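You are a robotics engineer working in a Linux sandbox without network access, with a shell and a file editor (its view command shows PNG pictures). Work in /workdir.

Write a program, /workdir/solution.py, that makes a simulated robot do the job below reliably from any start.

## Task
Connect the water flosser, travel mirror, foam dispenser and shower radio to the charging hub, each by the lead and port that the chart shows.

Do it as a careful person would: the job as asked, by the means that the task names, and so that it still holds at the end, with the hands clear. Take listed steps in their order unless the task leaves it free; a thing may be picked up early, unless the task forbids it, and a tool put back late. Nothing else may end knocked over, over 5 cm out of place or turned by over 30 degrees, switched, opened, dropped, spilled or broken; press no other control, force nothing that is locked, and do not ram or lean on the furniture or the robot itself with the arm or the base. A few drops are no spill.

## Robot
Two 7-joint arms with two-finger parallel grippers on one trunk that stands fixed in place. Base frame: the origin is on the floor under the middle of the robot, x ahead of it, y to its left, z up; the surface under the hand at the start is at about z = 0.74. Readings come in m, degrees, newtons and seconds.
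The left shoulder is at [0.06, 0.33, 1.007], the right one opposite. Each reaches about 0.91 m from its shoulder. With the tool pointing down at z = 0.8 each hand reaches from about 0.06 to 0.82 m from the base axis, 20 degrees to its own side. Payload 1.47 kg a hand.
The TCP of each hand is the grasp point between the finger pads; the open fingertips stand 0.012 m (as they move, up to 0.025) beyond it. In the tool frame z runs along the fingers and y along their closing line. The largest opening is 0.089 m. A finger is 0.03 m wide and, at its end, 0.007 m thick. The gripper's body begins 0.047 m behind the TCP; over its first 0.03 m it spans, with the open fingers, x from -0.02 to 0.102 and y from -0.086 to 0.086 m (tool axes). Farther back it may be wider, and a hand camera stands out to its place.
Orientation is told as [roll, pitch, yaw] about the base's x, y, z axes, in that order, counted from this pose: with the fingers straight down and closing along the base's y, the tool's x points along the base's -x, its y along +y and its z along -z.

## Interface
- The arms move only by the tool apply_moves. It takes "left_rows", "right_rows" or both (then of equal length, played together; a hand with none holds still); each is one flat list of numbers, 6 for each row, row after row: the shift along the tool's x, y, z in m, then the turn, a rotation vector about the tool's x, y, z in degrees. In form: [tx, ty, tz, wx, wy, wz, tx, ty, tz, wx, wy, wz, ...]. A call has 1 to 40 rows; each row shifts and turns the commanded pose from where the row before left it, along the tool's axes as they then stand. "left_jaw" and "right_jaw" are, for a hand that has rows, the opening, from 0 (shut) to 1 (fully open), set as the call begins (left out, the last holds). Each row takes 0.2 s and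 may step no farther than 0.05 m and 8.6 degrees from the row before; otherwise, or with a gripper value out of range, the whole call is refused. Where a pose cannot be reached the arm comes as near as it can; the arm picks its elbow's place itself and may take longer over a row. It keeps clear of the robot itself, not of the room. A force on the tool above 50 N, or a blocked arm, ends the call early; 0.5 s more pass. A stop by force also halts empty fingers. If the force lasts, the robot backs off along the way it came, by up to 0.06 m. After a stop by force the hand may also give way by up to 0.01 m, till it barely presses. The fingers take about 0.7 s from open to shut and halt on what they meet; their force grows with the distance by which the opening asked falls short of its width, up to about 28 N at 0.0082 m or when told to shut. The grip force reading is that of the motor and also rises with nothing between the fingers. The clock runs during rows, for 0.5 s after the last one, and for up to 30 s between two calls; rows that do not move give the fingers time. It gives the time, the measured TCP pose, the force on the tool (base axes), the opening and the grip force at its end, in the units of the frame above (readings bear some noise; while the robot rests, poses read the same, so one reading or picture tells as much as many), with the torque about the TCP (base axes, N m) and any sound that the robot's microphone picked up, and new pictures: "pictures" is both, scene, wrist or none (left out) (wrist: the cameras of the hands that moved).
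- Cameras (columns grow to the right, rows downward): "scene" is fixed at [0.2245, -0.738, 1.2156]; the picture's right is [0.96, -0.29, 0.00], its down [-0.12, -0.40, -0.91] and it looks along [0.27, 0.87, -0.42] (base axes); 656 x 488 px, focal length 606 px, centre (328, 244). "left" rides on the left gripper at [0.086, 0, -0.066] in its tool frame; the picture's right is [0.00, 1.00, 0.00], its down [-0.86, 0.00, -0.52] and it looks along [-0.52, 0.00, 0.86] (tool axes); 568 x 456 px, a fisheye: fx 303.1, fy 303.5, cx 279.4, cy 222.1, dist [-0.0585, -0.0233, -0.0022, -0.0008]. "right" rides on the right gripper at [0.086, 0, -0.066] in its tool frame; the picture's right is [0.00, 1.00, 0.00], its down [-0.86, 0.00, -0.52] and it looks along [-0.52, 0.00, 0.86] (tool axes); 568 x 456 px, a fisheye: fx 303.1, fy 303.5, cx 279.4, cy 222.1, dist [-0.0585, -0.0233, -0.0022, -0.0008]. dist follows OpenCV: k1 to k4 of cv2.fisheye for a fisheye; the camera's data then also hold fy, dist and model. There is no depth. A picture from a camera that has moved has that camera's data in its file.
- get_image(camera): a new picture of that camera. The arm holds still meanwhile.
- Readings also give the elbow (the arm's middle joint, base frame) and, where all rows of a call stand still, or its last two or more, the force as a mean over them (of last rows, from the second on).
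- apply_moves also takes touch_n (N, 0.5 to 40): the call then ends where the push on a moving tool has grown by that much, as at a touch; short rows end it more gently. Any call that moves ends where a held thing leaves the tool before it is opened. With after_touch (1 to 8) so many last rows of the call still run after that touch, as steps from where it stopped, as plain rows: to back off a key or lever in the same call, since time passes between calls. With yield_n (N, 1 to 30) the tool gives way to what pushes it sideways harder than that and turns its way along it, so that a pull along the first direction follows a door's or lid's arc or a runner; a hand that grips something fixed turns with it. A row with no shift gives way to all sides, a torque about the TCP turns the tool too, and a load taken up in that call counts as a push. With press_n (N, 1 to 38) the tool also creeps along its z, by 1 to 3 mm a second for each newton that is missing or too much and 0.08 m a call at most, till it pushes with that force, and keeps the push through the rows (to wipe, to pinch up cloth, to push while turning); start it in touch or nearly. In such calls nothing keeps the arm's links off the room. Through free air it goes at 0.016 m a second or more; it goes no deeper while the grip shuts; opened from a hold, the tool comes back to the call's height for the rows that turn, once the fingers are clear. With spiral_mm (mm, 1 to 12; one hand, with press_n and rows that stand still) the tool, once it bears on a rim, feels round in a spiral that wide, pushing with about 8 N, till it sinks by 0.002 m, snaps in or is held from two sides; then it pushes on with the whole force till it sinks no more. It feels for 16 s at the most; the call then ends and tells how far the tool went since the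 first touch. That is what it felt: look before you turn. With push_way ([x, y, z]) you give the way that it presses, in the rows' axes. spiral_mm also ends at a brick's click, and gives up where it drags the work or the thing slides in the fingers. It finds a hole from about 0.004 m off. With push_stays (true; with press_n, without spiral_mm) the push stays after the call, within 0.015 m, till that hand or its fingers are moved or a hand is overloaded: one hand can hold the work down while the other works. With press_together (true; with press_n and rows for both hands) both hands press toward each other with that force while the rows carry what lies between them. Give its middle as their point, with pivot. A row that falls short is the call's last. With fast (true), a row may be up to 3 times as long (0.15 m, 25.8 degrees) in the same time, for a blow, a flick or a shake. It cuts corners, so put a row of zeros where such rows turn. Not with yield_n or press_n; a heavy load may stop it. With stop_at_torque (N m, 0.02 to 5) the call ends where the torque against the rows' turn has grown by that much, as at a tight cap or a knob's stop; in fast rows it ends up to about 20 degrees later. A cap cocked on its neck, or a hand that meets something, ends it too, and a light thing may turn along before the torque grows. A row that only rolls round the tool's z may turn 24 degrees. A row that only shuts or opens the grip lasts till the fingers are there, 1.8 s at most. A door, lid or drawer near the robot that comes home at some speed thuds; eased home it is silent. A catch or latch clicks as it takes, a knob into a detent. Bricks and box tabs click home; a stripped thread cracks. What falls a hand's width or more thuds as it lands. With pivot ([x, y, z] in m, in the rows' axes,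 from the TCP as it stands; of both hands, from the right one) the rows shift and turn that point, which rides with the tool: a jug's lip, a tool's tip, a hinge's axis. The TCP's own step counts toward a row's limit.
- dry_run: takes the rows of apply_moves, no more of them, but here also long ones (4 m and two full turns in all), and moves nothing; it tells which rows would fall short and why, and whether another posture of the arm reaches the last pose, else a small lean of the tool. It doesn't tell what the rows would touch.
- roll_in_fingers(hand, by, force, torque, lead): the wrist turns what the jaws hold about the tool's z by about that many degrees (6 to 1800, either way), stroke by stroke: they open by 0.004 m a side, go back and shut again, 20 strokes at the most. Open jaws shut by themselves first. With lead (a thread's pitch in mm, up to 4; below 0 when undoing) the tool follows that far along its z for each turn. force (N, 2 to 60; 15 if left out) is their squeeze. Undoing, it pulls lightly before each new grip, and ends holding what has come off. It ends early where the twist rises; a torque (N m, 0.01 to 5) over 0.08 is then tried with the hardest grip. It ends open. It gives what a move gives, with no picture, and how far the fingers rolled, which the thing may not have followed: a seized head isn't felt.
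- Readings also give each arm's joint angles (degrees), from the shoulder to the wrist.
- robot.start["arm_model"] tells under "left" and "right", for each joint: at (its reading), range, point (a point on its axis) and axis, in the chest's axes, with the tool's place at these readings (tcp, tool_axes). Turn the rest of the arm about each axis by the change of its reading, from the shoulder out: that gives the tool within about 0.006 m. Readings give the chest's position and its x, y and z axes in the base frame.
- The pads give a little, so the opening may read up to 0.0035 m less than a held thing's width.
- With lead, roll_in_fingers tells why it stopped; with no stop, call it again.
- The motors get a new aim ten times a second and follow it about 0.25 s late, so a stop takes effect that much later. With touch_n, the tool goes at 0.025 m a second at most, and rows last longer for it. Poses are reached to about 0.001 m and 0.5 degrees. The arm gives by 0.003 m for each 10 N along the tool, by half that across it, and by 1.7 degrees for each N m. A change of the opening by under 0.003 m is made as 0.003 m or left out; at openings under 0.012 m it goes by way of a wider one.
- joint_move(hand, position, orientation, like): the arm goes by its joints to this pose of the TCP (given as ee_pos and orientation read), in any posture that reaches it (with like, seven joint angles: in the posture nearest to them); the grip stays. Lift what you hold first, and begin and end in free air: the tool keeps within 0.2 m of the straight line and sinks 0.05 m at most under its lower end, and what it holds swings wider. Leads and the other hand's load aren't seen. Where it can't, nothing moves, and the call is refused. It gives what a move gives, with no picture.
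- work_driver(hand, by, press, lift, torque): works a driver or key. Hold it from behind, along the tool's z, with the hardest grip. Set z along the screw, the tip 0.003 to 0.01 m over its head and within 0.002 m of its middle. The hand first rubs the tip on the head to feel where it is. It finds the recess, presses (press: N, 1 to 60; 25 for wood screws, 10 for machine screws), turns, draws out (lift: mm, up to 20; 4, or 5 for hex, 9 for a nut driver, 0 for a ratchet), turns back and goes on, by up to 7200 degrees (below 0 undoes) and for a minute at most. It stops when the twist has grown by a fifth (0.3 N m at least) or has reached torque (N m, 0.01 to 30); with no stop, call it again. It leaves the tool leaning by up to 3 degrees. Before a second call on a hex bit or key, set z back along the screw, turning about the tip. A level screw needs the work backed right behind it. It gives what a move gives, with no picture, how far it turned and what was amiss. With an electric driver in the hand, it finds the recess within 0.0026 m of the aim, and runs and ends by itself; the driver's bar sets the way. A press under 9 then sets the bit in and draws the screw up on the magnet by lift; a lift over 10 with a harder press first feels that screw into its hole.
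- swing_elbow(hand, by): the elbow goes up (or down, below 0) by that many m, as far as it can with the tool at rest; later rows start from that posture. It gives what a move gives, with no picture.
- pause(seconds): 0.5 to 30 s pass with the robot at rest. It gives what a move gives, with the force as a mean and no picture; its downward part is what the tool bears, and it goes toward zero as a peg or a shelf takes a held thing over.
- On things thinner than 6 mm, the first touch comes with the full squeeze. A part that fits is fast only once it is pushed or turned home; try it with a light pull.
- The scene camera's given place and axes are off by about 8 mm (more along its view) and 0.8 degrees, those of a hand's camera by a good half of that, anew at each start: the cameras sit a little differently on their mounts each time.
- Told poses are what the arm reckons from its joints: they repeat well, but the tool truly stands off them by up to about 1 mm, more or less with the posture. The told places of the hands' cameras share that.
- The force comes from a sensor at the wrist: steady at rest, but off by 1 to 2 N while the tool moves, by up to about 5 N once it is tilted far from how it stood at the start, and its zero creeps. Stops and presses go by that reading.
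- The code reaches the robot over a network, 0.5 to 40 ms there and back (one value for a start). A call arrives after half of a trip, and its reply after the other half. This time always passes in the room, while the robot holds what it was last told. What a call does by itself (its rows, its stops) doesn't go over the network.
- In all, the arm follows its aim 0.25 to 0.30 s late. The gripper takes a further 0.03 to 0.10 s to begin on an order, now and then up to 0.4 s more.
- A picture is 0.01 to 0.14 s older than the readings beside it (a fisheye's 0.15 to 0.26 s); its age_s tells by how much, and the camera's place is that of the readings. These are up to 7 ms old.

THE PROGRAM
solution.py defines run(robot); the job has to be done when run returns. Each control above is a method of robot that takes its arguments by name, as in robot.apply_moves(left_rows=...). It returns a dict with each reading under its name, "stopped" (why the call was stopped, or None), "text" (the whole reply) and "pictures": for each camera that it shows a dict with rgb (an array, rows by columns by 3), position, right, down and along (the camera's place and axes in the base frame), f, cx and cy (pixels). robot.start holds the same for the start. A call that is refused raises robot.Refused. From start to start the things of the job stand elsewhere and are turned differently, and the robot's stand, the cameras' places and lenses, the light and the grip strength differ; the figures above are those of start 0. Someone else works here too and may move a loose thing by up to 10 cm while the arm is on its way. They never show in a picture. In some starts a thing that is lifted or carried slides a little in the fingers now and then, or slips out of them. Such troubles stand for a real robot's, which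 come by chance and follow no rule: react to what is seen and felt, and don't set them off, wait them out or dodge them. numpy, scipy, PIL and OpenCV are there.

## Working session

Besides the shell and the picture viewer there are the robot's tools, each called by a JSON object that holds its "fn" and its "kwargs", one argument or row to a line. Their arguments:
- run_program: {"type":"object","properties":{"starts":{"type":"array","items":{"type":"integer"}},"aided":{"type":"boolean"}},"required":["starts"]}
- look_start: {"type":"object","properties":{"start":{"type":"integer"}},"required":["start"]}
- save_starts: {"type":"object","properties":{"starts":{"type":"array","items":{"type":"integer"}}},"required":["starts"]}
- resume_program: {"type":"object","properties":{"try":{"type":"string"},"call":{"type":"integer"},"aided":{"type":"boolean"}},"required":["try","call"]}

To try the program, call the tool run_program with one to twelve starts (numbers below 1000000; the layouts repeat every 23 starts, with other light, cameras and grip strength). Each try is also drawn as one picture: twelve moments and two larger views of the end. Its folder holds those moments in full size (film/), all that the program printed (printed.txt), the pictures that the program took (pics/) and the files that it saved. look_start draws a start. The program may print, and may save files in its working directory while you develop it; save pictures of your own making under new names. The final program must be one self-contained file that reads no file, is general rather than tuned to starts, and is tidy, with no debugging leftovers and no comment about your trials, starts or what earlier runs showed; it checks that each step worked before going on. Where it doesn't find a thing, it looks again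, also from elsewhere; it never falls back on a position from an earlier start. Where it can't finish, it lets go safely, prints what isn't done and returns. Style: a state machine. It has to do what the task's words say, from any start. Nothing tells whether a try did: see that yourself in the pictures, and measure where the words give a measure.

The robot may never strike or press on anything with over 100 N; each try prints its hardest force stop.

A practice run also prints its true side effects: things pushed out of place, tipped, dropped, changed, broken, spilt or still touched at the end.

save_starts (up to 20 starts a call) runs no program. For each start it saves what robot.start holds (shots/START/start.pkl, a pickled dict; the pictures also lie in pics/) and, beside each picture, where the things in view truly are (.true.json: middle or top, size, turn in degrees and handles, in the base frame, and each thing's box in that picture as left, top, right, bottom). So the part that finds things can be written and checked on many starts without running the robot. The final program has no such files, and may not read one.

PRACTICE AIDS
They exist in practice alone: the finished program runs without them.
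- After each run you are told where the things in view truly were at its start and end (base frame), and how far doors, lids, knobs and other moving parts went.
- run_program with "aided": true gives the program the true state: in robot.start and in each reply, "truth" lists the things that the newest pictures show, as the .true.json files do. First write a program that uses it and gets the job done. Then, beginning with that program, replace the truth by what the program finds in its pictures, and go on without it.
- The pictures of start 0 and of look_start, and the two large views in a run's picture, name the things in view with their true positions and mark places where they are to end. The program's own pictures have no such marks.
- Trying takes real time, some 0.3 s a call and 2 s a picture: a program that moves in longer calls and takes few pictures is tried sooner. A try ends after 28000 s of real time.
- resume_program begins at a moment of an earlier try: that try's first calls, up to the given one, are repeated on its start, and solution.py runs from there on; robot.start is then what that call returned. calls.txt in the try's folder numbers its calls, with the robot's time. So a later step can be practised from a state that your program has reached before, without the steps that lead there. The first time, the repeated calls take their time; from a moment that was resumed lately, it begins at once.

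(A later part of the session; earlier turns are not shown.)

```bash
cd /workdir && sed -n 1,480p solution.py
```

```text
"""Connects four devices to a charging hub, each by the lead and port that the chart shows.

The hand cameras are first calibrated on their own fingers. The hub and the devices are then
found, the chart is read, and each of them is pushed back against the rail, which holds it
while a plug goes in. One plug after the other is picked up and pushed home till it clicks;
a plug that another lead would come to lie on is first moved out of that lead's way.
Lengths are in metres, angles in degrees, forces in newtons.
"""
from dataclasses import dataclass, replace
from enum import Enum, auto
from itertools import permutations, product

import cv2
import numpy as np
from scipy import ndimage
from scipy.optimize import least_squares
from scipy.spatial.transform import Rotation

X, Y, Z = np.eye(3)
SIDE = {"left": 1, "right": -1}
FULL_OPENING = 0.089

TABLE = 0.74
SOCKET_HEIGHT = 0.028
HUB = "charging hub"
PORT_OFFSETS = {1: 0.054, 2: 0.018, 3: -0.018, 4: -0.054}

BODY_LENGTH = 0.028
BODY_WIDTH = {"flat": 0.017, "round": 0.013}
BODY_HEIGHT = {"flat": 0.010, "round": 0.012}
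BEVEL = {"flat": 0.0015, "round": 0.0020}
TIP_LENGTH = {"flat": 0.009, "round": 0.010}

# Colours as log-chroma (red against cyan, green against blue), counted from white.
LEAD_COLOURS = {"red": (0.87, 0.02), "orange": (0.85, 0.65), "green": (-0.37, 0.39), "blue": (-0.72, -0.43)}
DEVICE_COLOURS = {"water flosser": (0.0, 0.0), "travel mirror": (0.17, -0.03),
                  "foam dispenser": (-0.07, 0.09), "shower radio": (0.42, 0.55)}


# ------------------------------------------------------------------ geometry

def attitude(roll=0.0, pitch=0.0, yaw=0.0):
    """The tool's axes for an orientation as the robot tells it."""
    return Rotation.from_euler("xyz", [roll, pitch, yaw], degrees=True).as_matrix() @ np.diag([-1.0, 1.0, -1.0])


def frame(yaw, pitch=0.0):
    """Columns: ahead, left and up of something that heads `yaw` and dips its nose by `pitch`."""
    return Rotation.from_euler("yz", [pitch, yaw], degrees=True).as_matrix()


def ahead(yaw):
    return frame(yaw)[:, 0]


def leftward(yaw):
    return frame(yaw)[:, 1]


def wrapped(angle):
    return (angle + 180.0) % 360.0 - 180.0


def at_height(point, z):
    return np.array([point[0], point[1], z])


def box(*spans):
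    """The corners of a box, from its span along each axis."""
    return np.array(list(product(*spans)), float)


def grid(origin, column_step, row_step, columns, rows):
    return origin + np.arange(columns)[None, :, None] * column_step + np.arange(rows)[:, None, None] * row_step


def peak_offset(before, at, after):
    """Where the parabola through three samples has its top, counted from the middle one."""
    return np.clip(0.5 * (before - after) / np.minimum(before - 2 * at + after, -1e-9), -1, 1)


# ------------------------------------------------------------------ pictures

def chroma(rgb):
    log = np.log(np.asarray(rgb, np.float32) + 4)
    red, green, blue = log[..., 0], log[..., 1], log[..., 2]
    return np.stack([(2 * red - green - blue) / 6 ** 0.5, (green - blue) / 2 ** 0.5], -1)


class View:
    """A picture from a hand's fisheye camera, with the pose and opening of that hand."""

    def __init__(self, picture, tcp, tool, opening, mount=np.zeros(6)):
        self.picture, self.tcp, self.tool, self.opening = picture, tcp, tool, opening
        self.rgb = np.asarray(picture["rgb"], np.float32)
        told = Rotation.from_matrix(np.array([picture["right"], picture["down"], picture["along"]]).T)
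        self.place = np.array(picture["position"]) + told.apply(mount[:3])
        self.axes = (told * Rotation.from_rotvec(mount[3:6])).as_matrix()
        self.focal = np.array([picture["f"], picture.get("fy", picture["f"])])
        self.centre = np.array([picture["cx"], picture["cy"]])
        self.lens = np.r_[np.array(picture["dist"])[::-1], 1.0]

    def remounted(self, mount):
        return View({**self.picture, "rgb": self.rgb}, self.tcp, self.tool, self.opening, mount)

    def project(self, points):
        local = (points - self.place) @ self.axes
        radius = np.hypot(local[..., 0], local[..., 1]) + 1e-12
        angle = np.minimum(np.arctan2(radius, local[..., 2]), 1.3)
        bent = angle * np.polyval(self.lens, angle * angle)
        return local[..., :2] * (bent / radius)[..., None] * self.focal + self.centre

    def sample(self, image, points, outside=0):
        """The image's values at a two-dimensional array of points in the room."""
        pixels = self.project(points).astype(np.float32)
        return cv2.remap(image, pixels[..., 0], pixels[..., 1], cv2.INTER_LINEAR, borderValue=outside)

    def lowered_to(self, point, z):
        """The point at height z that lies on the same line of sight."""
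        return self.place + (point - self.place) * (z - self.place[2]) / (point[2] - self.place[2])

    def outline(self, corners):
        """The mask of what a convex solid covers in the picture."""
        mask = np.zeros(self.rgb.shape[:2], np.uint8)
        hull = cv2.convexHull(np.round(self.project(corners) * 16).astype(np.int32))
        cv2.fillConvexPoly(mask, hull, 1, shift=4)
        return mask > 0

    def clear(self):
        """The mask of pixels inside the lens's circle that the gripper does not cover."""
        rows, columns = np.indices(self.rgb.shape[:2])
        mask = np.hypot(columns - self.centre[0], rows - self.centre[1]) < 0.96 * self.focal[0]
        half, tip = self.opening / 2, fingertip(self.opening)
        parts = [box((-0.016, 0.017), (half - 0.0005, half + 0.008), (tip - 0.040, tip + 0.002)),
                 box((-0.008, 0.008), (half, half + 0.015), (tip - 0.040, tip - 0.006)),
                 box((-0.010, 0.010), (half, half + 0.022), (-0.047, tip - 0.032)),
                 box((-0.012, 0.006), (half, half + 0.058), (-0.047, -0.032)),
                 box((-0.020, 0.020), (0.0, 0.060), (-0.070, -0.045))]
        for part, side in product(parts, (1, -1)):
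            mask &= ~self.outline(self.tcp + part * [1, side, 1] @ self.tool.T)
        return mask


class Scene:
    """A view's colours, balanced on the bare table, and how much each pixel looks like each lead."""

    def __init__(self, view):
        self.view = view
        self.clear = view.clear()
        smooth = cv2.GaussianBlur(view.rgb, (0, 0), 0.7)
        upper = slice(None, int(0.8 * view.centre[1]))
        self.white = np.median(smooth[upper][self.clear[upper]], axis=0)
        self.chroma = chroma(smooth) - chroma(self.white)
        references = np.array([*LEAD_COLOURS.values(), DEVICE_COLOURS["shower radio"]], np.float32)
        lengths = np.linalg.norm(references, axis=1)
        along = self.chroma @ (references / lengths[:, None]).T
        hue, strength = along.argmax(-1), np.linalg.norm(self.chroma, axis=-1)
        pure = (along.max(-1) > 0.92 * strength) & self.clear
        self.leads = {colour: np.clip((along[..., k] / lengths[k] - 0.25) / 0.4, 0, 1) * (pure & (hue == k))
                      for k, colour in enumerate(LEAD_COLOURS)}
        self.possible = np.dstack([(strength > 0.08) & (hue == k) | (strength > 0.2) & ~pure | ~self.clear
                                   for k in range(len(LEAD_COLOURS))])

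    def hidden(self, colour):
        """The mask of pixels in which a lead of another colour may hide this one."""
        others = sum(share for name, share in self.leads.items() if name != colour)
        return ndimage.binary_dilation(others > 0.3, iterations=2) & (self.leads[colour] < 0.5)


# ------------------------------------------------------------------ the camera's place on its mount

def fingertip(opening):
    """How far beyond the TCP the fingers' outline ends."""
    return np.interp(opening, [0.036, 0.06, FULL_OPENING], [0.02171, 0.018, 0.00954])


def finger_edges(view):
    """Points on the fingers' outline, and at each the outward normal in the picture."""
    half, tip = view.opening / 2, fingertip(view.opening)
    edges = [([0.01555, 0.003, 0.0], [0.01555, 0.0058, 0.0], Z, 5),
             ([0.01555, 0.00686, -0.002], [0.01555, 0.00686, -0.013], Y, 10),
             ([0.011, 0.0, 0.00116], [-0.011, 0.0, 0.00116], Z, 16),
             ([-0.0149, 0.0, -0.005], [-0.0149, 0.0, -0.033], -X, 20)]
    if view.opening < 0.06:
        edges += [([0.0069, 0.01319, -0.01133], [0.0069, 0.01319, -0.02433], Y, 10),
                  ([0.0069, 0.01219, -0.00833], [0.0069, 0.01119, -0.00833], Z, 2)]
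    local = []
    for (start, end, outward, count), side in product(edges, (1, -1)):
        points = np.linspace(start, end, count) + [0.0, half, tip]
        step = 0.01 * np.subtract(end, start)
        local.append(np.stack([points, points + step, points + 1e-4 * outward]) * [1, side, 1])
    room = view.tcp + np.concatenate(local, axis=1) @ view.tool.T
    pixels, further, outside = view.project(room)
    normals = (further - pixels)[:, ::-1] * [-1, 1]
    normals *= (np.sign(np.sum(normals * (outside - pixels), 1)) / np.linalg.norm(normals, axis=1))[:, None]
    return room[0], normals


def brightness_at(image, pixels, order=1):
    return ndimage.map_coordinates(image, [pixels[..., 1], pixels[..., 0]], order=order)


def rough_mount(views):
    """The shift of the camera at which the fingers' outline best parts dark from bright."""
    prepared = [(view, ndimage.gaussian_filter(view.rgb.mean(2), 1.5), *finger_edges(view)) for view in views]

    def contrast(shift):
        total = 0.0
        for view, grey, points, normals in prepared:
            pixels = view.project(points - view.axes @ shift)
            total += np.mean(brightness_at(grey, pixels + 3 * normals) - brightness_at(grey, pixels - 3 * normals))
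        return total

    shift = np.zeros(3)
    for step, count in ((0.003, 4), (0.001, 2)):
        steps = range(-count, count + 1)
        shift = max((shift + step * np.array([i, j, 1.5 * k]) for i, j, k in product(steps, repeat=3)), key=contrast)
    return np.r_[shift, 0.0, 0.0, 0.0]


def seen_edges(view, reach):
    """The fingers' outline points, where the picture shows them, their normals, and which are distinct."""
    points, normals = finger_edges(view)
    pixels = view.project(points)
    steps = np.arange(-reach, reach + 0.01, 0.25)
    grey = ndimage.gaussian_filter(view.rgb.mean(2), 0.8)
    slope = np.gradient(brightness_at(grey, pixels[:, None] + steps[None, :, None] * normals[:, None], 3), axis=1)
    best, each = np.clip(slope.argmax(1), 1, len(steps) - 2), np.arange(len(points))
    offset = steps[best] + 0.25 * peak_offset(slope[each, best - 1], slope[each, best], slope[each, best + 1])
    return points, pixels + offset[:, None] * normals, normals, slope[each, best] > 0.4 * np.median(slope[each, best])


def calibrate(views):
    """The camera's shift and turn on its mount, and the median miss of the fingers' outline in pixels."""
    spread = np.r_[0.003, 0.003, 0.007, np.radians([0.3, 0.3, 0.3]), 0.3]
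    state = np.r_[rough_mount(views), 0.0]
    for reach in (4, 2, 2):
        seen = [seen_edges(view.remounted(state), reach) for view in views]

        def misses(guess):
            return np.concatenate([(np.sum((view.remounted(guess).project(points) - found) * normals, 1)
                                    + guess[6])[distinct]
                                   for view, (points, found, normals, distinct) in zip(views, seen)])

        state = least_squares(lambda guess: np.r_[misses(guess) / 0.3, guess / spread], state,
                              loss="soft_l1", x_scale=spread).x
    return state[:6], np.median(np.abs(misses(state)))


# ------------------------------------------------------------------ the faces of the hub and the devices

# Strokes in millimetres, to the right of and down from the socket's middle, as one faces it.
DIGITS = {1: [[(-3.8, 10.8), (0.5, 9.0), (0.5, 19.8)], [(-3.8, 19.9), (4.4, 19.9)]],
          2: [[(-3.7, 11), (-2, 9.2), (1.5, 9.2), (3.3, 11.5), (2, 14.5), (-3.7, 19.8), (4, 19.8)]],
          3: [[(-3.8, 10.8), (-1.5, 9.1), (1.5, 9.2), (3, 11.3), (-0.5, 14), (3.3, 16.3), (2.5, 19.2), (-1, 19.8),
               (-4, 18.3)]],
          4: [[(2, 20), (2, 8.8), (-4.5, 17.5), (4.7, 17.5)]]}
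FIVE_VOLTS = [[(-3.8, 11.5), (-8, 11.5), (-8.2, 14.7), (-5, 14.3), (-3.7, 16.3), (-5.5, 18.7), (-8.5, 18)],
              [(2, 11.3), (5.3, 18.6), (8.7, 11.3)]]
MARKS_ABOVE, MARKS_BELOW = 9, 22


@dataclass
class Face:
    """The middle of a socket, or of the hub's row of ports, and the heading into it."""
    middle: np.ndarray
    yaw: float
    score: float = 0.0

    def socket(self, offset):
        return self.middle + offset * leftward(self.yaw)


def drawn_marks(is_hub):
    """What a face's sockets and lettering look like in log-brightness, at one pixel a millimetre."""
    half, fine = (68 if is_hub else 18), 8
    canvas = np.zeros(((MARKS_ABOVE + MARKS_BELOW + 1) * fine, (2 * half + 1) * fine), np.float32)

    def stroke(points, middle, value, width):
        pixels = (np.array(points) + [middle + half + 0.5, MARKS_ABOVE + 0.5]) * fine - 0.5
        cv2.polylines(canvas, [np.round(pixels * 2).astype(np.int32)], False, value, round(width * fine), shift=1)

    if is_hub:
        for port, offset in PORT_OFFSETS.items():
            stroke([(-4.5, 0), (4.5, 0)], -1000 * offset, -0.45, 6.0)
            stroke([(-7, -3.4), (7, -3.4), (7, 3.4), (-7, 3.4), (-7, -3.4)], -1000 * offset, 0.8, 1.0)
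            for line in DIGITS[port]:
                stroke(line, -1000 * offset, 1.1, 2.4)
    else:
        stroke([(0, 0), (0, 0)], 0, -1.4, 6.6)
        for line in FIVE_VOLTS:
            stroke(line, 0, -0.9, 1.7)
    return cv2.resize(canvas, None, fx=1 / fine, fy=1 / fine, interpolation=cv2.INTER_AREA)


class FaceFinder:
    """Looks for the hub's or a device's marks in a scene by correlating them with a drawing."""

    SLACK = 6

    def __init__(self, scene, is_hub):
        self.scene, self.view, self.is_hub = scene, scene.view, is_hub
        self.marks = drawn_marks(is_hub)
        self.grey = np.log(scene.view.rgb.mean(2) + 8)
        leads = ndimage.binary_dilation(sum(scene.leads.values()) > 0.3, iterations=3)
        self.usable = (scene.clear & ~(leads & is_hub)).astype(np.float32)

    def scores(self, middle, yaw, span):
        """The correlation for shifts down (rows) and to the right (columns), in millimetres."""
        sight = middle - self.view.place
        pixel = 1000 * np.linalg.norm(sight) / self.view.focal[0]
        slant = max(sight @ ahead(yaw) / np.linalg.norm(sight), 0.3)
        marks = cv2.GaussianBlur(self.marks, (0, 0), sigmaX=0.8 * pixel, sigmaY=0.8 * pixel / slant)
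        rows, columns = marks.shape
        corner = middle + 0.001 * ((columns // 2 + span) * leftward(yaw) + (MARKS_ABOVE + self.SLACK) * Z)
        points = grid(corner, -0.001 * leftward(yaw), -0.001 * Z, columns + 2 * span, rows + 2 * self.SLACK)
        grey, usable = np.moveaxis(self.view.sample(np.dstack([self.grey, self.usable]), points), -1, 0)
        grey = (grey - grey.mean()) * usable
        level = np.ones_like(marks)

        def total(image, weights):
            return cv2.matchTemplate(np.ascontiguousarray(image), weights, cv2.TM_CCORR)

        count = total(usable, level) + 1e-3
        grey_sum, marks_sum = total(grey, level), total(usable, marks)
        marks_spread = np.maximum(total(usable, marks * marks) - marks_sum ** 2 / count, 1e-6)
        grey_spread = np.maximum(total(grey * grey, level) - grey_sum ** 2 / count, 0) + 0.05 * marks_spread
        shown = marks_spread / np.sum((marks - marks.mean()) ** 2)
        match = (total(grey, marks) - grey_sum * marks_sum / count) / np.sqrt(grey_spread * marks_spread)
        return match * np.clip(shown / (0.22 if self.is_hub else 0.9), 0, 1)

    def face_at(self, middle, yaw, scores, row, column):
        down, right = row - self.SLACK, column - scores.shape[1] // 2
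        if 0 < row < scores.shape[0] - 1:
            down += peak_offset(*scores[row - 1:row + 2, column])
        if 0 < column < scores.shape[1] - 1:
            right += peak_offset(*scores[row, column - 1:column + 2])
        seen = middle - 0.001 * (right * leftward(yaw) + down * Z)
        return Face(self.view.lowered_to(seen, middle[2]), yaw, float(scores[row, column]))

    def near(self, face, span=12, turns=(0.0,)):
        """The best match close to a supposed face."""
        for _ in range(2):
            found = []
            for turn in turns:
                scores = self.scores(face.middle, face.yaw + turn, span)
                found.append(self.face_at(face.middle, face.yaw + turn, scores,
                                          *np.unravel_index(scores.argmax(), scores.shape)))
            face, span, turns = max(found, key=lambda each: each.score), 4, [turn / 4 for turn in turns]
        return face

    def everywhere(self):
        """Matches on the table ahead of the camera, the best first."""
        turns = np.arange(-18.0, 18.1, 3.0) if self.is_hub else (-12.0, 0.0, 12.0)
        found = []
        for reach in np.arange(0.11, 0.43, 0.012):
            middle = at_height(self.view.place + reach * X, TABLE + SOCKET_HEIGHT)
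            scores = self.scores(middle, 0.0, int(800 * reach))
            peaks = (scores == ndimage.maximum_filter(scores, (13, 21))) & (scores > 0.3)
            found += [self.face_at(middle, 0.0, scores, *peak) for peak in np.argwhere(peaks)]
        distinct = []
        for face in sorted(found, key=lambda each: -each.score):
            if all(np.linalg.norm(face.middle - other.middle) > 0.015 for other in distinct):
                distinct.append(face)
        return sorted((self.near(face, turns=turns) for face in distinct[:12]), key=lambda each: -each.score)

    def owner(self, face):
        """The name of the thing whose colour this face has, or None."""
        beside = [face.socket(offset) for offset in (-0.030, -0.024, -0.012, -0.004, 0.004, 0.012, 0.024, 0.030)]
        points = np.array(beside)[None] + np.array([0.006, 0.009])[:, None, None] * Z
        usable = self.view.sample(self.usable, points) > 0.9
        if usable.sum() < 4:
            return None
        dark = np.median(self.view.sample(self.view.rgb, points)[usable].max(-1)) < 0.53 * self.scene.white.max()
        colour = np.median(self.view.sample(self.scene.chroma, points)[usable], axis=0)
        if self.is_hub:
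            return HUB if dark else None
        misses = {name: np.linalg.norm(colour - known) / (0.06 + 0.25 * np.linalg.norm(known))
                  for name, known in DEVICE_COLOURS.items()}
        name = min(misses, key=misses.get)
        return name if misses[name] < 1 else None


def faces_in(scene):
    """The best match for each thing that the scene shows."""
    faces = {}
    for is_hub in (True, False):
        finder = FaceFinder(scene, is_hub)
        for face in finder.everywhere():
            faces.setdefault(finder.owner(face), face)
    faces.pop(None, None)
    return faces


# ------------------------------------------------------------------ the chart

def best_order(evidence):
    """From evidence[row][name]: the greatest sum that gives each row a name of its own."""
    return np.max([sum(row[name] for row, name in zip(evidence, names)) for names in permutations(evidence[0])], axis=0)


def chart_lines(view, hub):
    """The chart's lines as (port, lead colour, device), or None where they are not plain to see.

    Its rows run from port 1 down to port 4; each shows a line in its lead's colour that ends in
    a label of its device's colour.
    """
    step, down = 0.0015, frame(0.0, 15.0) @ -Z
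    corner = np.array([hub.middle[0] + 0.17, view.place[1] + 0.39, TABLE + 0.20]) - 0.17 * down
    points = grid(corner, -step * Y, step * down, 520, 220)
    flat = view.sample(view.rgb, points)
    brightness = flat.mean(2)
    colours = chroma(flat) - chroma(np.median(flat[brightness >= np.percentile(brightness, 93)], axis=0))
    colours *= (brightness > 0.3 * brightness.max())[..., None]
    best = None
    for pitch in np.arange(18.0, 29.1, 1.0):
        stripe = cv2.blur(colours, (round(3 * pitch), 3))
        stripe -= 0.5 * (np.roll(stripe, 6, 0) + np.roll(stripe, -6, 0))
        patch = cv2.blur(colours, (round(2.2 * pitch), round(0.5 * pitch)))
        lines, labels = {}, {}
        for name, (a, b) in LEAD_COLOURS.items():
            along, across = stripe @ np.array([a, b], np.float32), stripe @ np.array([-b, a], np.float32)
            lines[name] = np.minimum((along - 1.5 * np.abs(across)) / (a * a + b * b), 0.3) / 0.3
        for name, known in DEVICE_COLOURS.items():
            miss = np.linalg.norm(patch - np.array(known, np.float32), axis=-1) / (0.1 + 0.4 * np.linalg.norm(known))
            labels[name] = np.maximum(1 - miss, -0.5)

        def by_rows(maps, right, lower):
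            return [{name: np.roll(each, (-round((row + lower) * pitch), -round(right * pitch)), (0, 1))
                     for name, each in maps.items()} for row in (-1.5, -0.5, 0.5, 1.5)]

        line_rows = by_rows({name: ndimage.maximum_filter1d(each, 5, 0) for name, each in lines.items()}, -1.8, 0.12)
        label_rows = by_rows(labels, 1.75, 0.0)
        total = best_order(line_rows) + best_order(label_rows)
        spot = np.unravel_index(total.argmax(), total.shape)
        if best is None or total[spot] > best[0]:
            best = total[spot], [[{name: each[spot] for name, each in row.items()} for row in rows]
                                 for rows in (line_rows, label_rows)]
    leads, devices = ([max(row, key=row.get) for row in rows if max(row.values()) > 0.25] for rows in best[1])
    if len(set(leads)) < 4 or len(set(devices)) < 4:
        return None
    return list(zip(PORT_OFFSETS, leads, devices))


# ------------------------------------------------------------------ the plugs

@dataclass
class Plug:
    """The middle of a plug's body, the heading of its tip, and how well a picture bears it out."""
    kind: str
    middle: np.ndarray
    yaw: float
    score: float = 0.0

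    def points(self, local):
        return self.middle + np.asarray(local) @ frame(self.yaw).T

    def shifted(self, forward, left=0.0):
        return replace(self, middle=self.points([forward, left, 0.0]), score=0.0)

    def solids(self):
        """The body and the sleeve round the cable behind it."""
        length, width, height = BODY_LENGTH / 2, BODY_WIDTH[self.kind] / 2, BODY_HEIGHT[self.kind] / 2
        rim = [(np.cos(angle), np.sin(angle)) for angle in np.arange(8) * np.pi / 4]
        cube = box((-1, 1), (-1, 1), (-1, 1))
        body = np.concatenate([cube * ([length, width, height] - BEVEL[self.kind] * (1 - axis)) for axis in (X, Y, Z)])
        sleeve = [(x, radius * y, radius * z) for x, radius in ((-length, 0.0033), (-length - 0.016, 0.0021))
                  for y, z in rim]
        return self.points(body), self.points(sleeve)


def lying(kind, place, yaw):
    return Plug(kind, at_height(place, TABLE + BODY_HEIGHT[kind] / 2), yaw)


class PlugFitter:
    """Fits a plug's silhouette to the pixels of one colour round a place."""

    def __init__(self, scene, colour, place):
        self.view = scene.view
```

```bash
cd /workdir && sed -n 480,900p solution.py
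```

```text
        self.view = scene.view
        radius = 0.036 * self.view.focal[0] / np.linalg.norm(place - self.view.place)
        rows, columns = np.indices(scene.clear.shape)
        column, row = self.view.project(place)
        inside = np.hypot(columns - column, rows - row) < radius
        self.pixels = np.stack([columns[inside], rows[inside]], 1).astype(np.float32)
        self.own, self.known = scene.leads[colour][inside], (scene.clear & ~scene.hidden(colour))[inside]

    def depth_inside(self, plug):
        """How far each pixel lies inside the plug's silhouette; below 0 outside."""
        depths = []
        for solid in plug.solids():
            hull = cv2.convexHull(self.view.project(solid).astype(np.float32))[:, 0]
            normals = (np.roll(hull, -1, 0) - hull)[:, ::-1] * np.float32([-1, 1])
            normals /= np.linalg.norm(normals, axis=1)[:, None] + 1e-9
            depths.append((normals @ self.pixels.T - np.sum(normals * hull, 1)[:, None]).min(0))
        return np.maximum(*depths)

    def misses(self, plug):
        return (np.clip(0.27 + self.depth_inside(plug) / 2.5, 0, 1) - self.own) * self.known

    def cost(self, plug):
        return np.sum(self.misses(plug) ** 2)

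    def fit(self, make, count):
        """The best of the plugs that `make` gives for `count` changes in millimetres or degrees."""
        if not len(self.pixels):
            return make(np.zeros(count))
        start = np.ones(count)
        changes = least_squares(lambda shifted: self.misses(make(shifted - start)), start, diff_step=0.05,
                                max_nfev=15, ftol=1e-3).x - start
        plug = make(changes)
        depth = self.depth_inside(plug)
        band = 0.004 * self.view.focal[0] / np.linalg.norm(plug.middle - self.view.place)
        inner, rim = (depth > 0.5) & self.known, (depth < -1) & (depth > -1 - band) & self.known
        if inner.any() and rim.any():
            shown = min(1.0, inner.sum() / (0.5 * (depth > 0.5).sum()))
            plug.score = float(shown * (self.own[inner].mean() - self.own[rim].mean()))
        return plug

    def along(self, plug):
        """The best fit of a plug that is known but for its place along its own axis."""
        return self.fit(lambda change: plug.shifted(0.001 * change[0]), 1)

    def heading_any_way(self, starts):
        """The best fit at the height of these plugs, begun from the likeliest of them and from its reverse."""
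        start = min(starts, key=self.cost)
        turned = [each for each in starts if abs(wrapped(each.yaw - start.yaw + 180)) < 1]
        fits = [self.fit(lambda change: Plug(each.kind, each.middle + 0.001 * np.r_[change[:2], 0.0],
                                             each.yaw + 3 * change[2]), 3) for each in [start, *turned]]
        return min(fits, key=self.cost)

    def on_table(self, place, kinds):
        """The lying plug of one of these kinds that best explains the pixels."""
        return min((self.heading_any_way([lying(kind, place, yaw) for yaw in range(-180, 180, 15)]) for kind in kinds),
                   key=self.cost)


def loose_plugs(scene, colour, kinds, last_x):
    """The plugs of one colour that lie on the table, up to the x given."""
    view, step = scene.view, 0.0015
    corner = np.array([last_x - 0.42, view.place[1] - 0.36, TABLE + 0.005])
    points = grid(corner, step * Y, step * X, 480, 280)
    own, hidden = (cv2.GaussianBlur(view.sample(image, points), (0, 0), 0.005 / step)
                   for image in (scene.leads[colour], scene.hidden(colour).astype(np.float32)))
    mass = own / np.maximum(1 - hidden, 0.55)
    peaks = np.argwhere((mass == ndimage.maximum_filter(mass, 17)) & (mass > 0.47))
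    plugs = []
    for peak in sorted(peaks, key=lambda each: -mass[tuple(each)])[:6]:
        place = points[tuple(peak)]
        plug = PlugFitter(scene, colour, place).on_table(place, kinds)
        new = all(np.linalg.norm(plug.middle - other.middle) > 0.012 for other in plugs)
        if new and plug.score > 0.55 and plug.middle[0] < last_x:
            plugs.append(plug)
    return plugs


def raised_plug(scenes, colour, expected):
    """The plug that two scenes, taken side by side, both show at a socket's height; or None."""
    step = 0.0015
    points = grid(expected.middle - 0.11 * (X + Y), step * Y, step * X, 147, 95)
    shown = np.min([scene.view.sample(scene.leads[colour], points) for scene in scenes], axis=0)
    mass = cv2.GaussianBlur(shown, (0, 0), 0.005 / step)
    mass *= (mass > 0.35) * (mass == ndimage.maximum_filter(mass, 17))
    for place in sorted(points[mass > 0], key=lambda each: np.linalg.norm(each - expected.middle))[:1]:
        starts = [Plug(expected.kind, place, yaw) for yaw in range(-60, 61, 15)]
        one, other = (PlugFitter(scene, colour, place).heading_any_way(starts) for scene in scenes)
        if min(one.score, other.score) > 0.45 and np.linalg.norm(one.middle - other.middle) < 0.007:
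            return Plug(expected.kind, (one.middle + other.middle) / 2, (one.yaw + other.yaw) / 2)
    return None


def blank_out(scenes, colour, plug, margin=3):
    """Takes a plug, and so many pixels round it, out of what the scenes show of its lead."""
    for scene in scenes:
        silhouette = np.any([scene.view.outline(solid) for solid in plug.solids()], axis=0)
        scene.leads[colour][ndimage.binary_dilation(silhouette, iterations=margin)] = 0.0


# ------------------------------------------------------------------ maps of the table

CELL = 0.002
MAP_CORNER = np.array([0.30, -0.60, TABLE])
MAP_SHAPE = (240, 600)


def cell_of(points):
    """The row and the column of the map for each point."""
    return np.round((np.asarray(points) - MAP_CORNER)[..., :2] / CELL).astype(np.int32)


def lead_maps(scenes):
    """For each lead, the cells that it lies in or hangs over: one scene shows it there, and none rules it out."""
    cells = grid(MAP_CORNER, CELL * Y, CELL * X, *MAP_SHAPE[::-1])
    votes = []
    for scene in scenes:
        shown = np.dstack(list(scene.leads.values())) > 0.15
        ruled_out = ~ndimage.maximum_filter(scene.possible, (2, 2, 1))
        votes.append((shown - 3.0 * ruled_out).astype(np.float32))
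    taken = np.any([sum(scene.view.sample(vote, cells + height * Z) for scene, vote in zip(scenes, votes)) > 0.5
                    for height in np.arange(0.002, 0.029, 0.004)], axis=0)
    return dict(zip(LEAD_COLOURS, np.moveaxis(taken, -1, 0)))


def loop_map(one_end, other_end, filled):
    """The cells that a lead will lie in once its plugs stand at these places; if `filled`, also those within."""
    middle, half = (one_end + other_end) / 2, np.linalg.norm(one_end - other_end) / 2
    depth = np.interp(half, [0.05, 0.13, 0.18], [0.182, 0.135, 0.08])
    bend, angles = min(half, depth - 0.015), np.linspace(0, np.pi, 21)[:, None]
    arc = middle + (one_end - middle) * np.cos(angles) - (depth - bend + bend * np.sin(angles)) * X
    line, cells = cell_of([one_end, *arc, other_end])[:, ::-1].copy(), np.zeros(MAP_SHAPE, np.uint8)
    cv2.polylines(cells, [line], False, 1, 2)
    return (cv2.fillPoly(cells, [line], 1) if filled else cells) > 0


def taken_round(cells, places, yaw, along, across):
    """For each place, how many cells are taken in a strip to either side of its heading."""
    lateral = np.arange(across[0] + CELL / 2, across[1], CELL)
    strips = box(np.arange(along[0] + CELL / 2, along[1], CELL), np.r_[lateral, -lateral], [0.0]) @ frame(yaw).T
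    index = np.clip(cell_of(np.asarray(places)[..., None, :] + strips), 0, np.array(MAP_SHAPE) - 1)
    return cells[index[..., 0], index[..., 1]].sum(-1)


# ------------------------------------------------------------------ the arms

LEAN = -15.0                  # pitch of the hand for work at the table
FINGERS_AHEAD = 0.020         # how far the fingertips then stand ahead of the TCP
GRASP_HEIGHT = 0.029          # and how high the TCP is when they touch the table
TRAVEL_HEIGHT = TABLE + 0.09
TIP_IN_HAND = attitude(pitch=LEAN).T @ [0.034, 0.0, -0.024]      # a held plug's tip, in the tool's axes
PUSH_LIMITS = [20.0] * 18 + [24.0] * 3 + [28.0, 32.0, 32.0]      # step by step, the push up to which a plug goes on


class Setback(Exception):
    """A step did not go as meant."""


class Push(Enum):
    """How the push on a plug ended."""
    CLICKED = auto()
    ON_RIM = auto()
    STUCK = auto()
    MET_NOTHING = auto()


def leaning(yaw):
    """The tool's axes for work at the table: pointing down and a little ahead."""
    return attitude(0.0, LEAN, yaw)


class Arm:
    """One arm: its readings, its camera, and moves that are given in the base frame."""

    def __init__(self, robot, name):
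        self.robot, self.name, self.side = robot, name, SIDE[name]
        self.reply = robot.start
        self.mount = None
        self.unfolded = self.parked = self.heard_click = False

    def reading(self, name):
        return np.array(self.reply[f"{self.name}_{name}"], float)

    @property
    def tcp(self):
        return self.reading("ee_pos")

    @property
    def tool(self):
        return attitude(*self.reading("orientation"))

    @property
    def yaw(self):
        return float(self.reading("orientation")[2])

    @property
    def opening(self):
        return float(self.reading("gripper_width"))

    def rows(self, poses, step, turn):
        """The rows that lead through the poses in straight lines."""
        tcp, tool, rows = self.tcp, self.tool, []
        for next_tcp, next_tool in poses:
            twist = Rotation.from_matrix(tool.T @ next_tool).as_rotvec(degrees=True)
            count = int(np.ceil(max(np.linalg.norm(next_tcp - tcp) / step, np.linalg.norm(twist) / turn, 1)))
            for index in range(count):
                axes = tool @ Rotation.from_rotvec(twist * index / count, degrees=True).as_matrix()
                rows.append([*axes.T @ (next_tcp - tcp) / count, *twist / count])
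            tcp, tool = next_tcp, next_tool
        return rows

    def play(self, rows, opening=None, **options):
        """Runs the rows and tells whether all of them ran."""
        self.parked = False
        if opening is not None:
            options[f"{self.name}_jaw"] = min(opening / FULL_OPENING, 1.0)
        for first in range(0, len(rows), 40):
            options[f"{self.name}_rows"] = np.ravel(rows[first:first + 40]).astype(float).tolist()
            self.reply = self.robot.apply_moves(**options)
            self.heard_click |= "snap" in self.reply["text"]
            if self.reply["stopped"] or "out of reach" in self.reply["text"]:
                return False
        return True

    def rest(self, opening=None, rows=4):
        self.play([[0.0] * 6] * rows, opening)

    def move(self, *poses, opening=None, step=0.04, **options):
        if not self.play(self.rows(poses, step, 7.0), opening, **options):
            raise Setback(f"the {self.name} arm was held up on its way")

    def shift(self, by, **options):
        self.move((self.tcp + by, self.tool), **options)

    def settle(self, tcp, tool):
        """Takes up what the last move has left of the way to a pose, and comes to rest there."""
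        self.play(self.rows([(tcp, tool)], 0.004, 2.0) + [[0.0] * 6] * 3)

    def feel(self, by, force, step):
        """Moves on till the tool touches something, and tells whether it did."""
        self.play(self.rows([(self.tcp + by, self.tool)], step, 7.0), touch_n=force)
        return bool(self.reply["stopped"])

    def reaches(self, *poses):
        rows = np.ravel(self.rows(poses, 1.0, 180.0)).astype(float).tolist()
        return "every row is in reach" in self.robot.dry_run(**{f"{self.name}_rows": rows})["text"]

    def look(self):
        self.rest()
        picture = self.robot.get_image(camera=self.name)["pictures"][self.name]
        return View(picture, self.tcp, self.tool, self.opening, np.zeros(6) if self.mount is None else self.mount)

    def take_posture(self, x, y, z, pitch, joints):
        self.reply = self.robot.joint_move(hand=self.name, position=[x, self.side * y, z],
                                           orientation=[0.0, pitch, 0.0], like=joints)

    def park(self):
        """Goes aside, into a posture with the elbow outward from which the table is in easy reach."""
        if self.parked:
            return
        if self.tcp[2] < TABLE + 0.19:
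            up = at_height(self.tcp, max(self.tcp[2], TRAVEL_HEIGHT))
            back = np.array([min(self.tcp[0], 0.53), self.tcp[1], TABLE + 0.22])
            self.play(self.rows([(up, self.tool), (back, self.tool)], 0.04, 7.0))
        if self.tcp[2] < TRAVEL_HEIGHT + 0.02:
            raise Setback(f"the {self.name} hand could not be lifted clear")
        if not self.unfolded:
            self.take_posture(0.56, 0.20, 1.05, 0.0, [-51, 25, 80, 93, -25, 83, -148])
        self.take_posture(0.46, 0.42, 1.0, LEAN, [-120, 53, 122, 135, -49, 70, -155])
        self.unfolded = self.parked = True

    def calibrate(self):
        """Finds the camera's place on its mount from pictures of the fingers against the room."""
        results = []
        for y, pitch in ((0.42, -55.0), (0.48, -65.0), (0.30, -30.0)):
            self.move((np.array([0.44, self.side * y, 1.08]), attitude(pitch=pitch)), opening=FULL_OPENING)
            wide = self.look()
            self.rest(0.4 * FULL_OPENING)
            results.append(calibrate([wide, self.look()]))
            if results[-1][1] < 0.3:
                break
        self.mount = min(results, key=lambda result: result[1])[0]

    def press(self, yaw, rim_within):
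        """Pushes a held plug ahead in small steps, eases off, and tells how the push ended.

        Each step gives way to the socket's sideways push and to its twist about the plug's tip.
        A plug that stalls where it first touches, and within `rim_within` of the start, is on the rim.
        """
        free_force, free_moment = self.reading("wrist_force"), self.reading("moment")
        tcp, tool, aim = self.tcp, self.tool, self.tool
        load, twist, turn, ordered = np.zeros(3), np.zeros(3), np.zeros(3), np.zeros(6)
        outcome, first_touch = Push.STUCK, 0.0
        for limit in PUSH_LIMITS:
            tip, touching = self.tcp + aim @ TIP_IN_HAND, -load[0] > 2.5
            turn += np.clip(12 * (twist - np.clip(twist, -0.05, 0.05)), -3, 3) * [0, 1, 1]
            aim = Rotation.from_rotvec(np.clip(turn, -12, 12), degrees=True).as_matrix() @ tool
            step = frame(yaw) @ [0.003 * (-load[0] < limit), *np.clip(0.00018 * load[1:], -0.0008, 0.0008)]
            rows = self.rows([(tip + step - aim @ TIP_IN_HAND, aim)], 0.02, 7.0)
            went = self.play(rows + [[0.0] * 6] * 3)
            ordered += np.sum(rows, axis=0)
            force, depth = self.reading("wrist_force") - free_force, (self.tcp - tcp) @ ahead(yaw)
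            load = frame(yaw).T @ force
            twist = self.reading("moment") - free_moment - np.cross(self.tool @ TIP_IN_HAND, force)
            if not touching or -load[0] < 7:
                first_touch = depth
            if self.heard_click:
                outcome = Push.CLICKED
            elif -load[0] > 13 and depth < min(first_touch + 0.0008, rim_within):
                outcome = Push.ON_RIM
            elif -load[0] < 2.5 and depth > 0.028:
                outcome = Push.MET_NOTHING
            if not went:
                return outcome
            if outcome is not Push.STUCK:
                break
        done = np.r_[tool.T @ (self.tcp - tcp), Rotation.from_matrix(tool.T @ self.tool).as_rotvec(degrees=True)]
        self.play([(done - ordered) / 4] * 4 + [[0.0] * 6] * 3)
        return Push.CLICKED if self.heard_click else outcome


# ------------------------------------------------------------------ the job

# A hold is the distance from a plug's middle back to the TCP.
GOOD_HOLDS = (0.011, 0.014)
DRAGGING_HOLDS = (0.020, 0.028, 0.038, 0.050, 0.002, 0.062)
FINGER_SPAN = (-0.012, 0.022)     # what the fingertips cover, behind and ahead of the TCP
FINGER_ROOM = 0.011               # how much wider than a plug the fingers open
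DRAG_HEIGHT = 0.003
CARRY_HEIGHT = 0.05
SNAG = 3.0                        # the pull at which a carried lead counts as caught
PROBES = 0.0035 * np.array([(0, 0), (0, 1), (0, -1), (1, 0), (-1, 0), (1, 1), (-1, -1), (-1, 1), (1, -1)])  # left, up
FEW_CELLS = 3                     # so many cells of a map may be mere noise
FACE_SCORE = 0.62
FIRST_LANE = 0.57                 # how far ahead a hand may go before anything has been found
MOST_TRIES = 8                    # for each plug: tries to plug it in
MOST_MOVES = 3                    # for each plug: moves out of another lead's way
MOST_SETBACKS = 30


class State(Enum):
    """Each state but END is the method of Job with its name, which returns the next state."""
    PLAN = auto()
    PREPARE = auto()
    SURVEY = auto()
    READ_CHART = auto()
    SEAT = auto()
    TAKE_STOCK = auto()
    RECHECK = auto()
    AIM = auto()
    GRASP = auto()
    CARRY = auto()
    INSERT = auto()
    REGRIP = auto()
    LAY_DOWN = auto()
    FINISH = auto()
    END = auto()


@dataclass(eq=False)
class Connection:
    """One end of a lead and the socket that it belongs in."""
    colour: str
    kind: str
    owner: str
    offset: float                     # of the socket from the middle of its owner's face
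    label: str
    tries: int = 0
    moves: int = 0
    home: bool = False                # it has clicked in, and has not been found missing since
    checked: bool = False             # it has had a close look since a plug was last handled
    first_seen: np.ndarray = None     # where the overview showed it when it had just gone in
    loose: Plug = None                # where it lies on the table
    missed_holds: tuple = ()


class Job:
    """What is known of the table, and the states that get the job done."""

    def __init__(self, robot):
        self.robot = robot
        self.arms = [Arm(robot, name) for name in SIDE]
        self.faces, self.seated, self.connections = {}, set(), []
        self.surveys = self.setbacks = 0
        self.rail_yaw = None
        self.scenes, self.maps = [], {}
        self.arm = self.connection = self.wish = None
        self.grasp_yaw = self.grasp_z = self.hold = 0.0
        self.holding = self.may_lift = self.bound_for_socket = False

    def run(self):
        state = State.PLAN
        while state is not State.END:
            try:
                state = getattr(self, state.name.lower())()
            except (Setback, self.robot.Refused) as setback:
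                print(f"Setback: {setback}")
                state = self.recover(state)

    def recover(self, state):
        """The state to go on with after a setback: a held plug is always laid down first."""
        self.setbacks += 1
        if state is State.FINISH:
            return State.END
        if self.holding:
            return State.LAY_DOWN
        return State.PLAN if self.setbacks < MOST_SETBACKS else State.FINISH

    # ---- moving about

    def lane(self):
        """The x up to which a hand can pass along the row of things."""
        return min((face.middle[0] - 0.05 for face in self.faces.values()), default=FIRST_LANE)

    def take(self, arm):
        """Sets both arms aside, so that this one starts its work from a good posture."""
        for each in self.arms:
            each.park()
        self.arm = arm
        return arm

    def arm_for(self, point):
```

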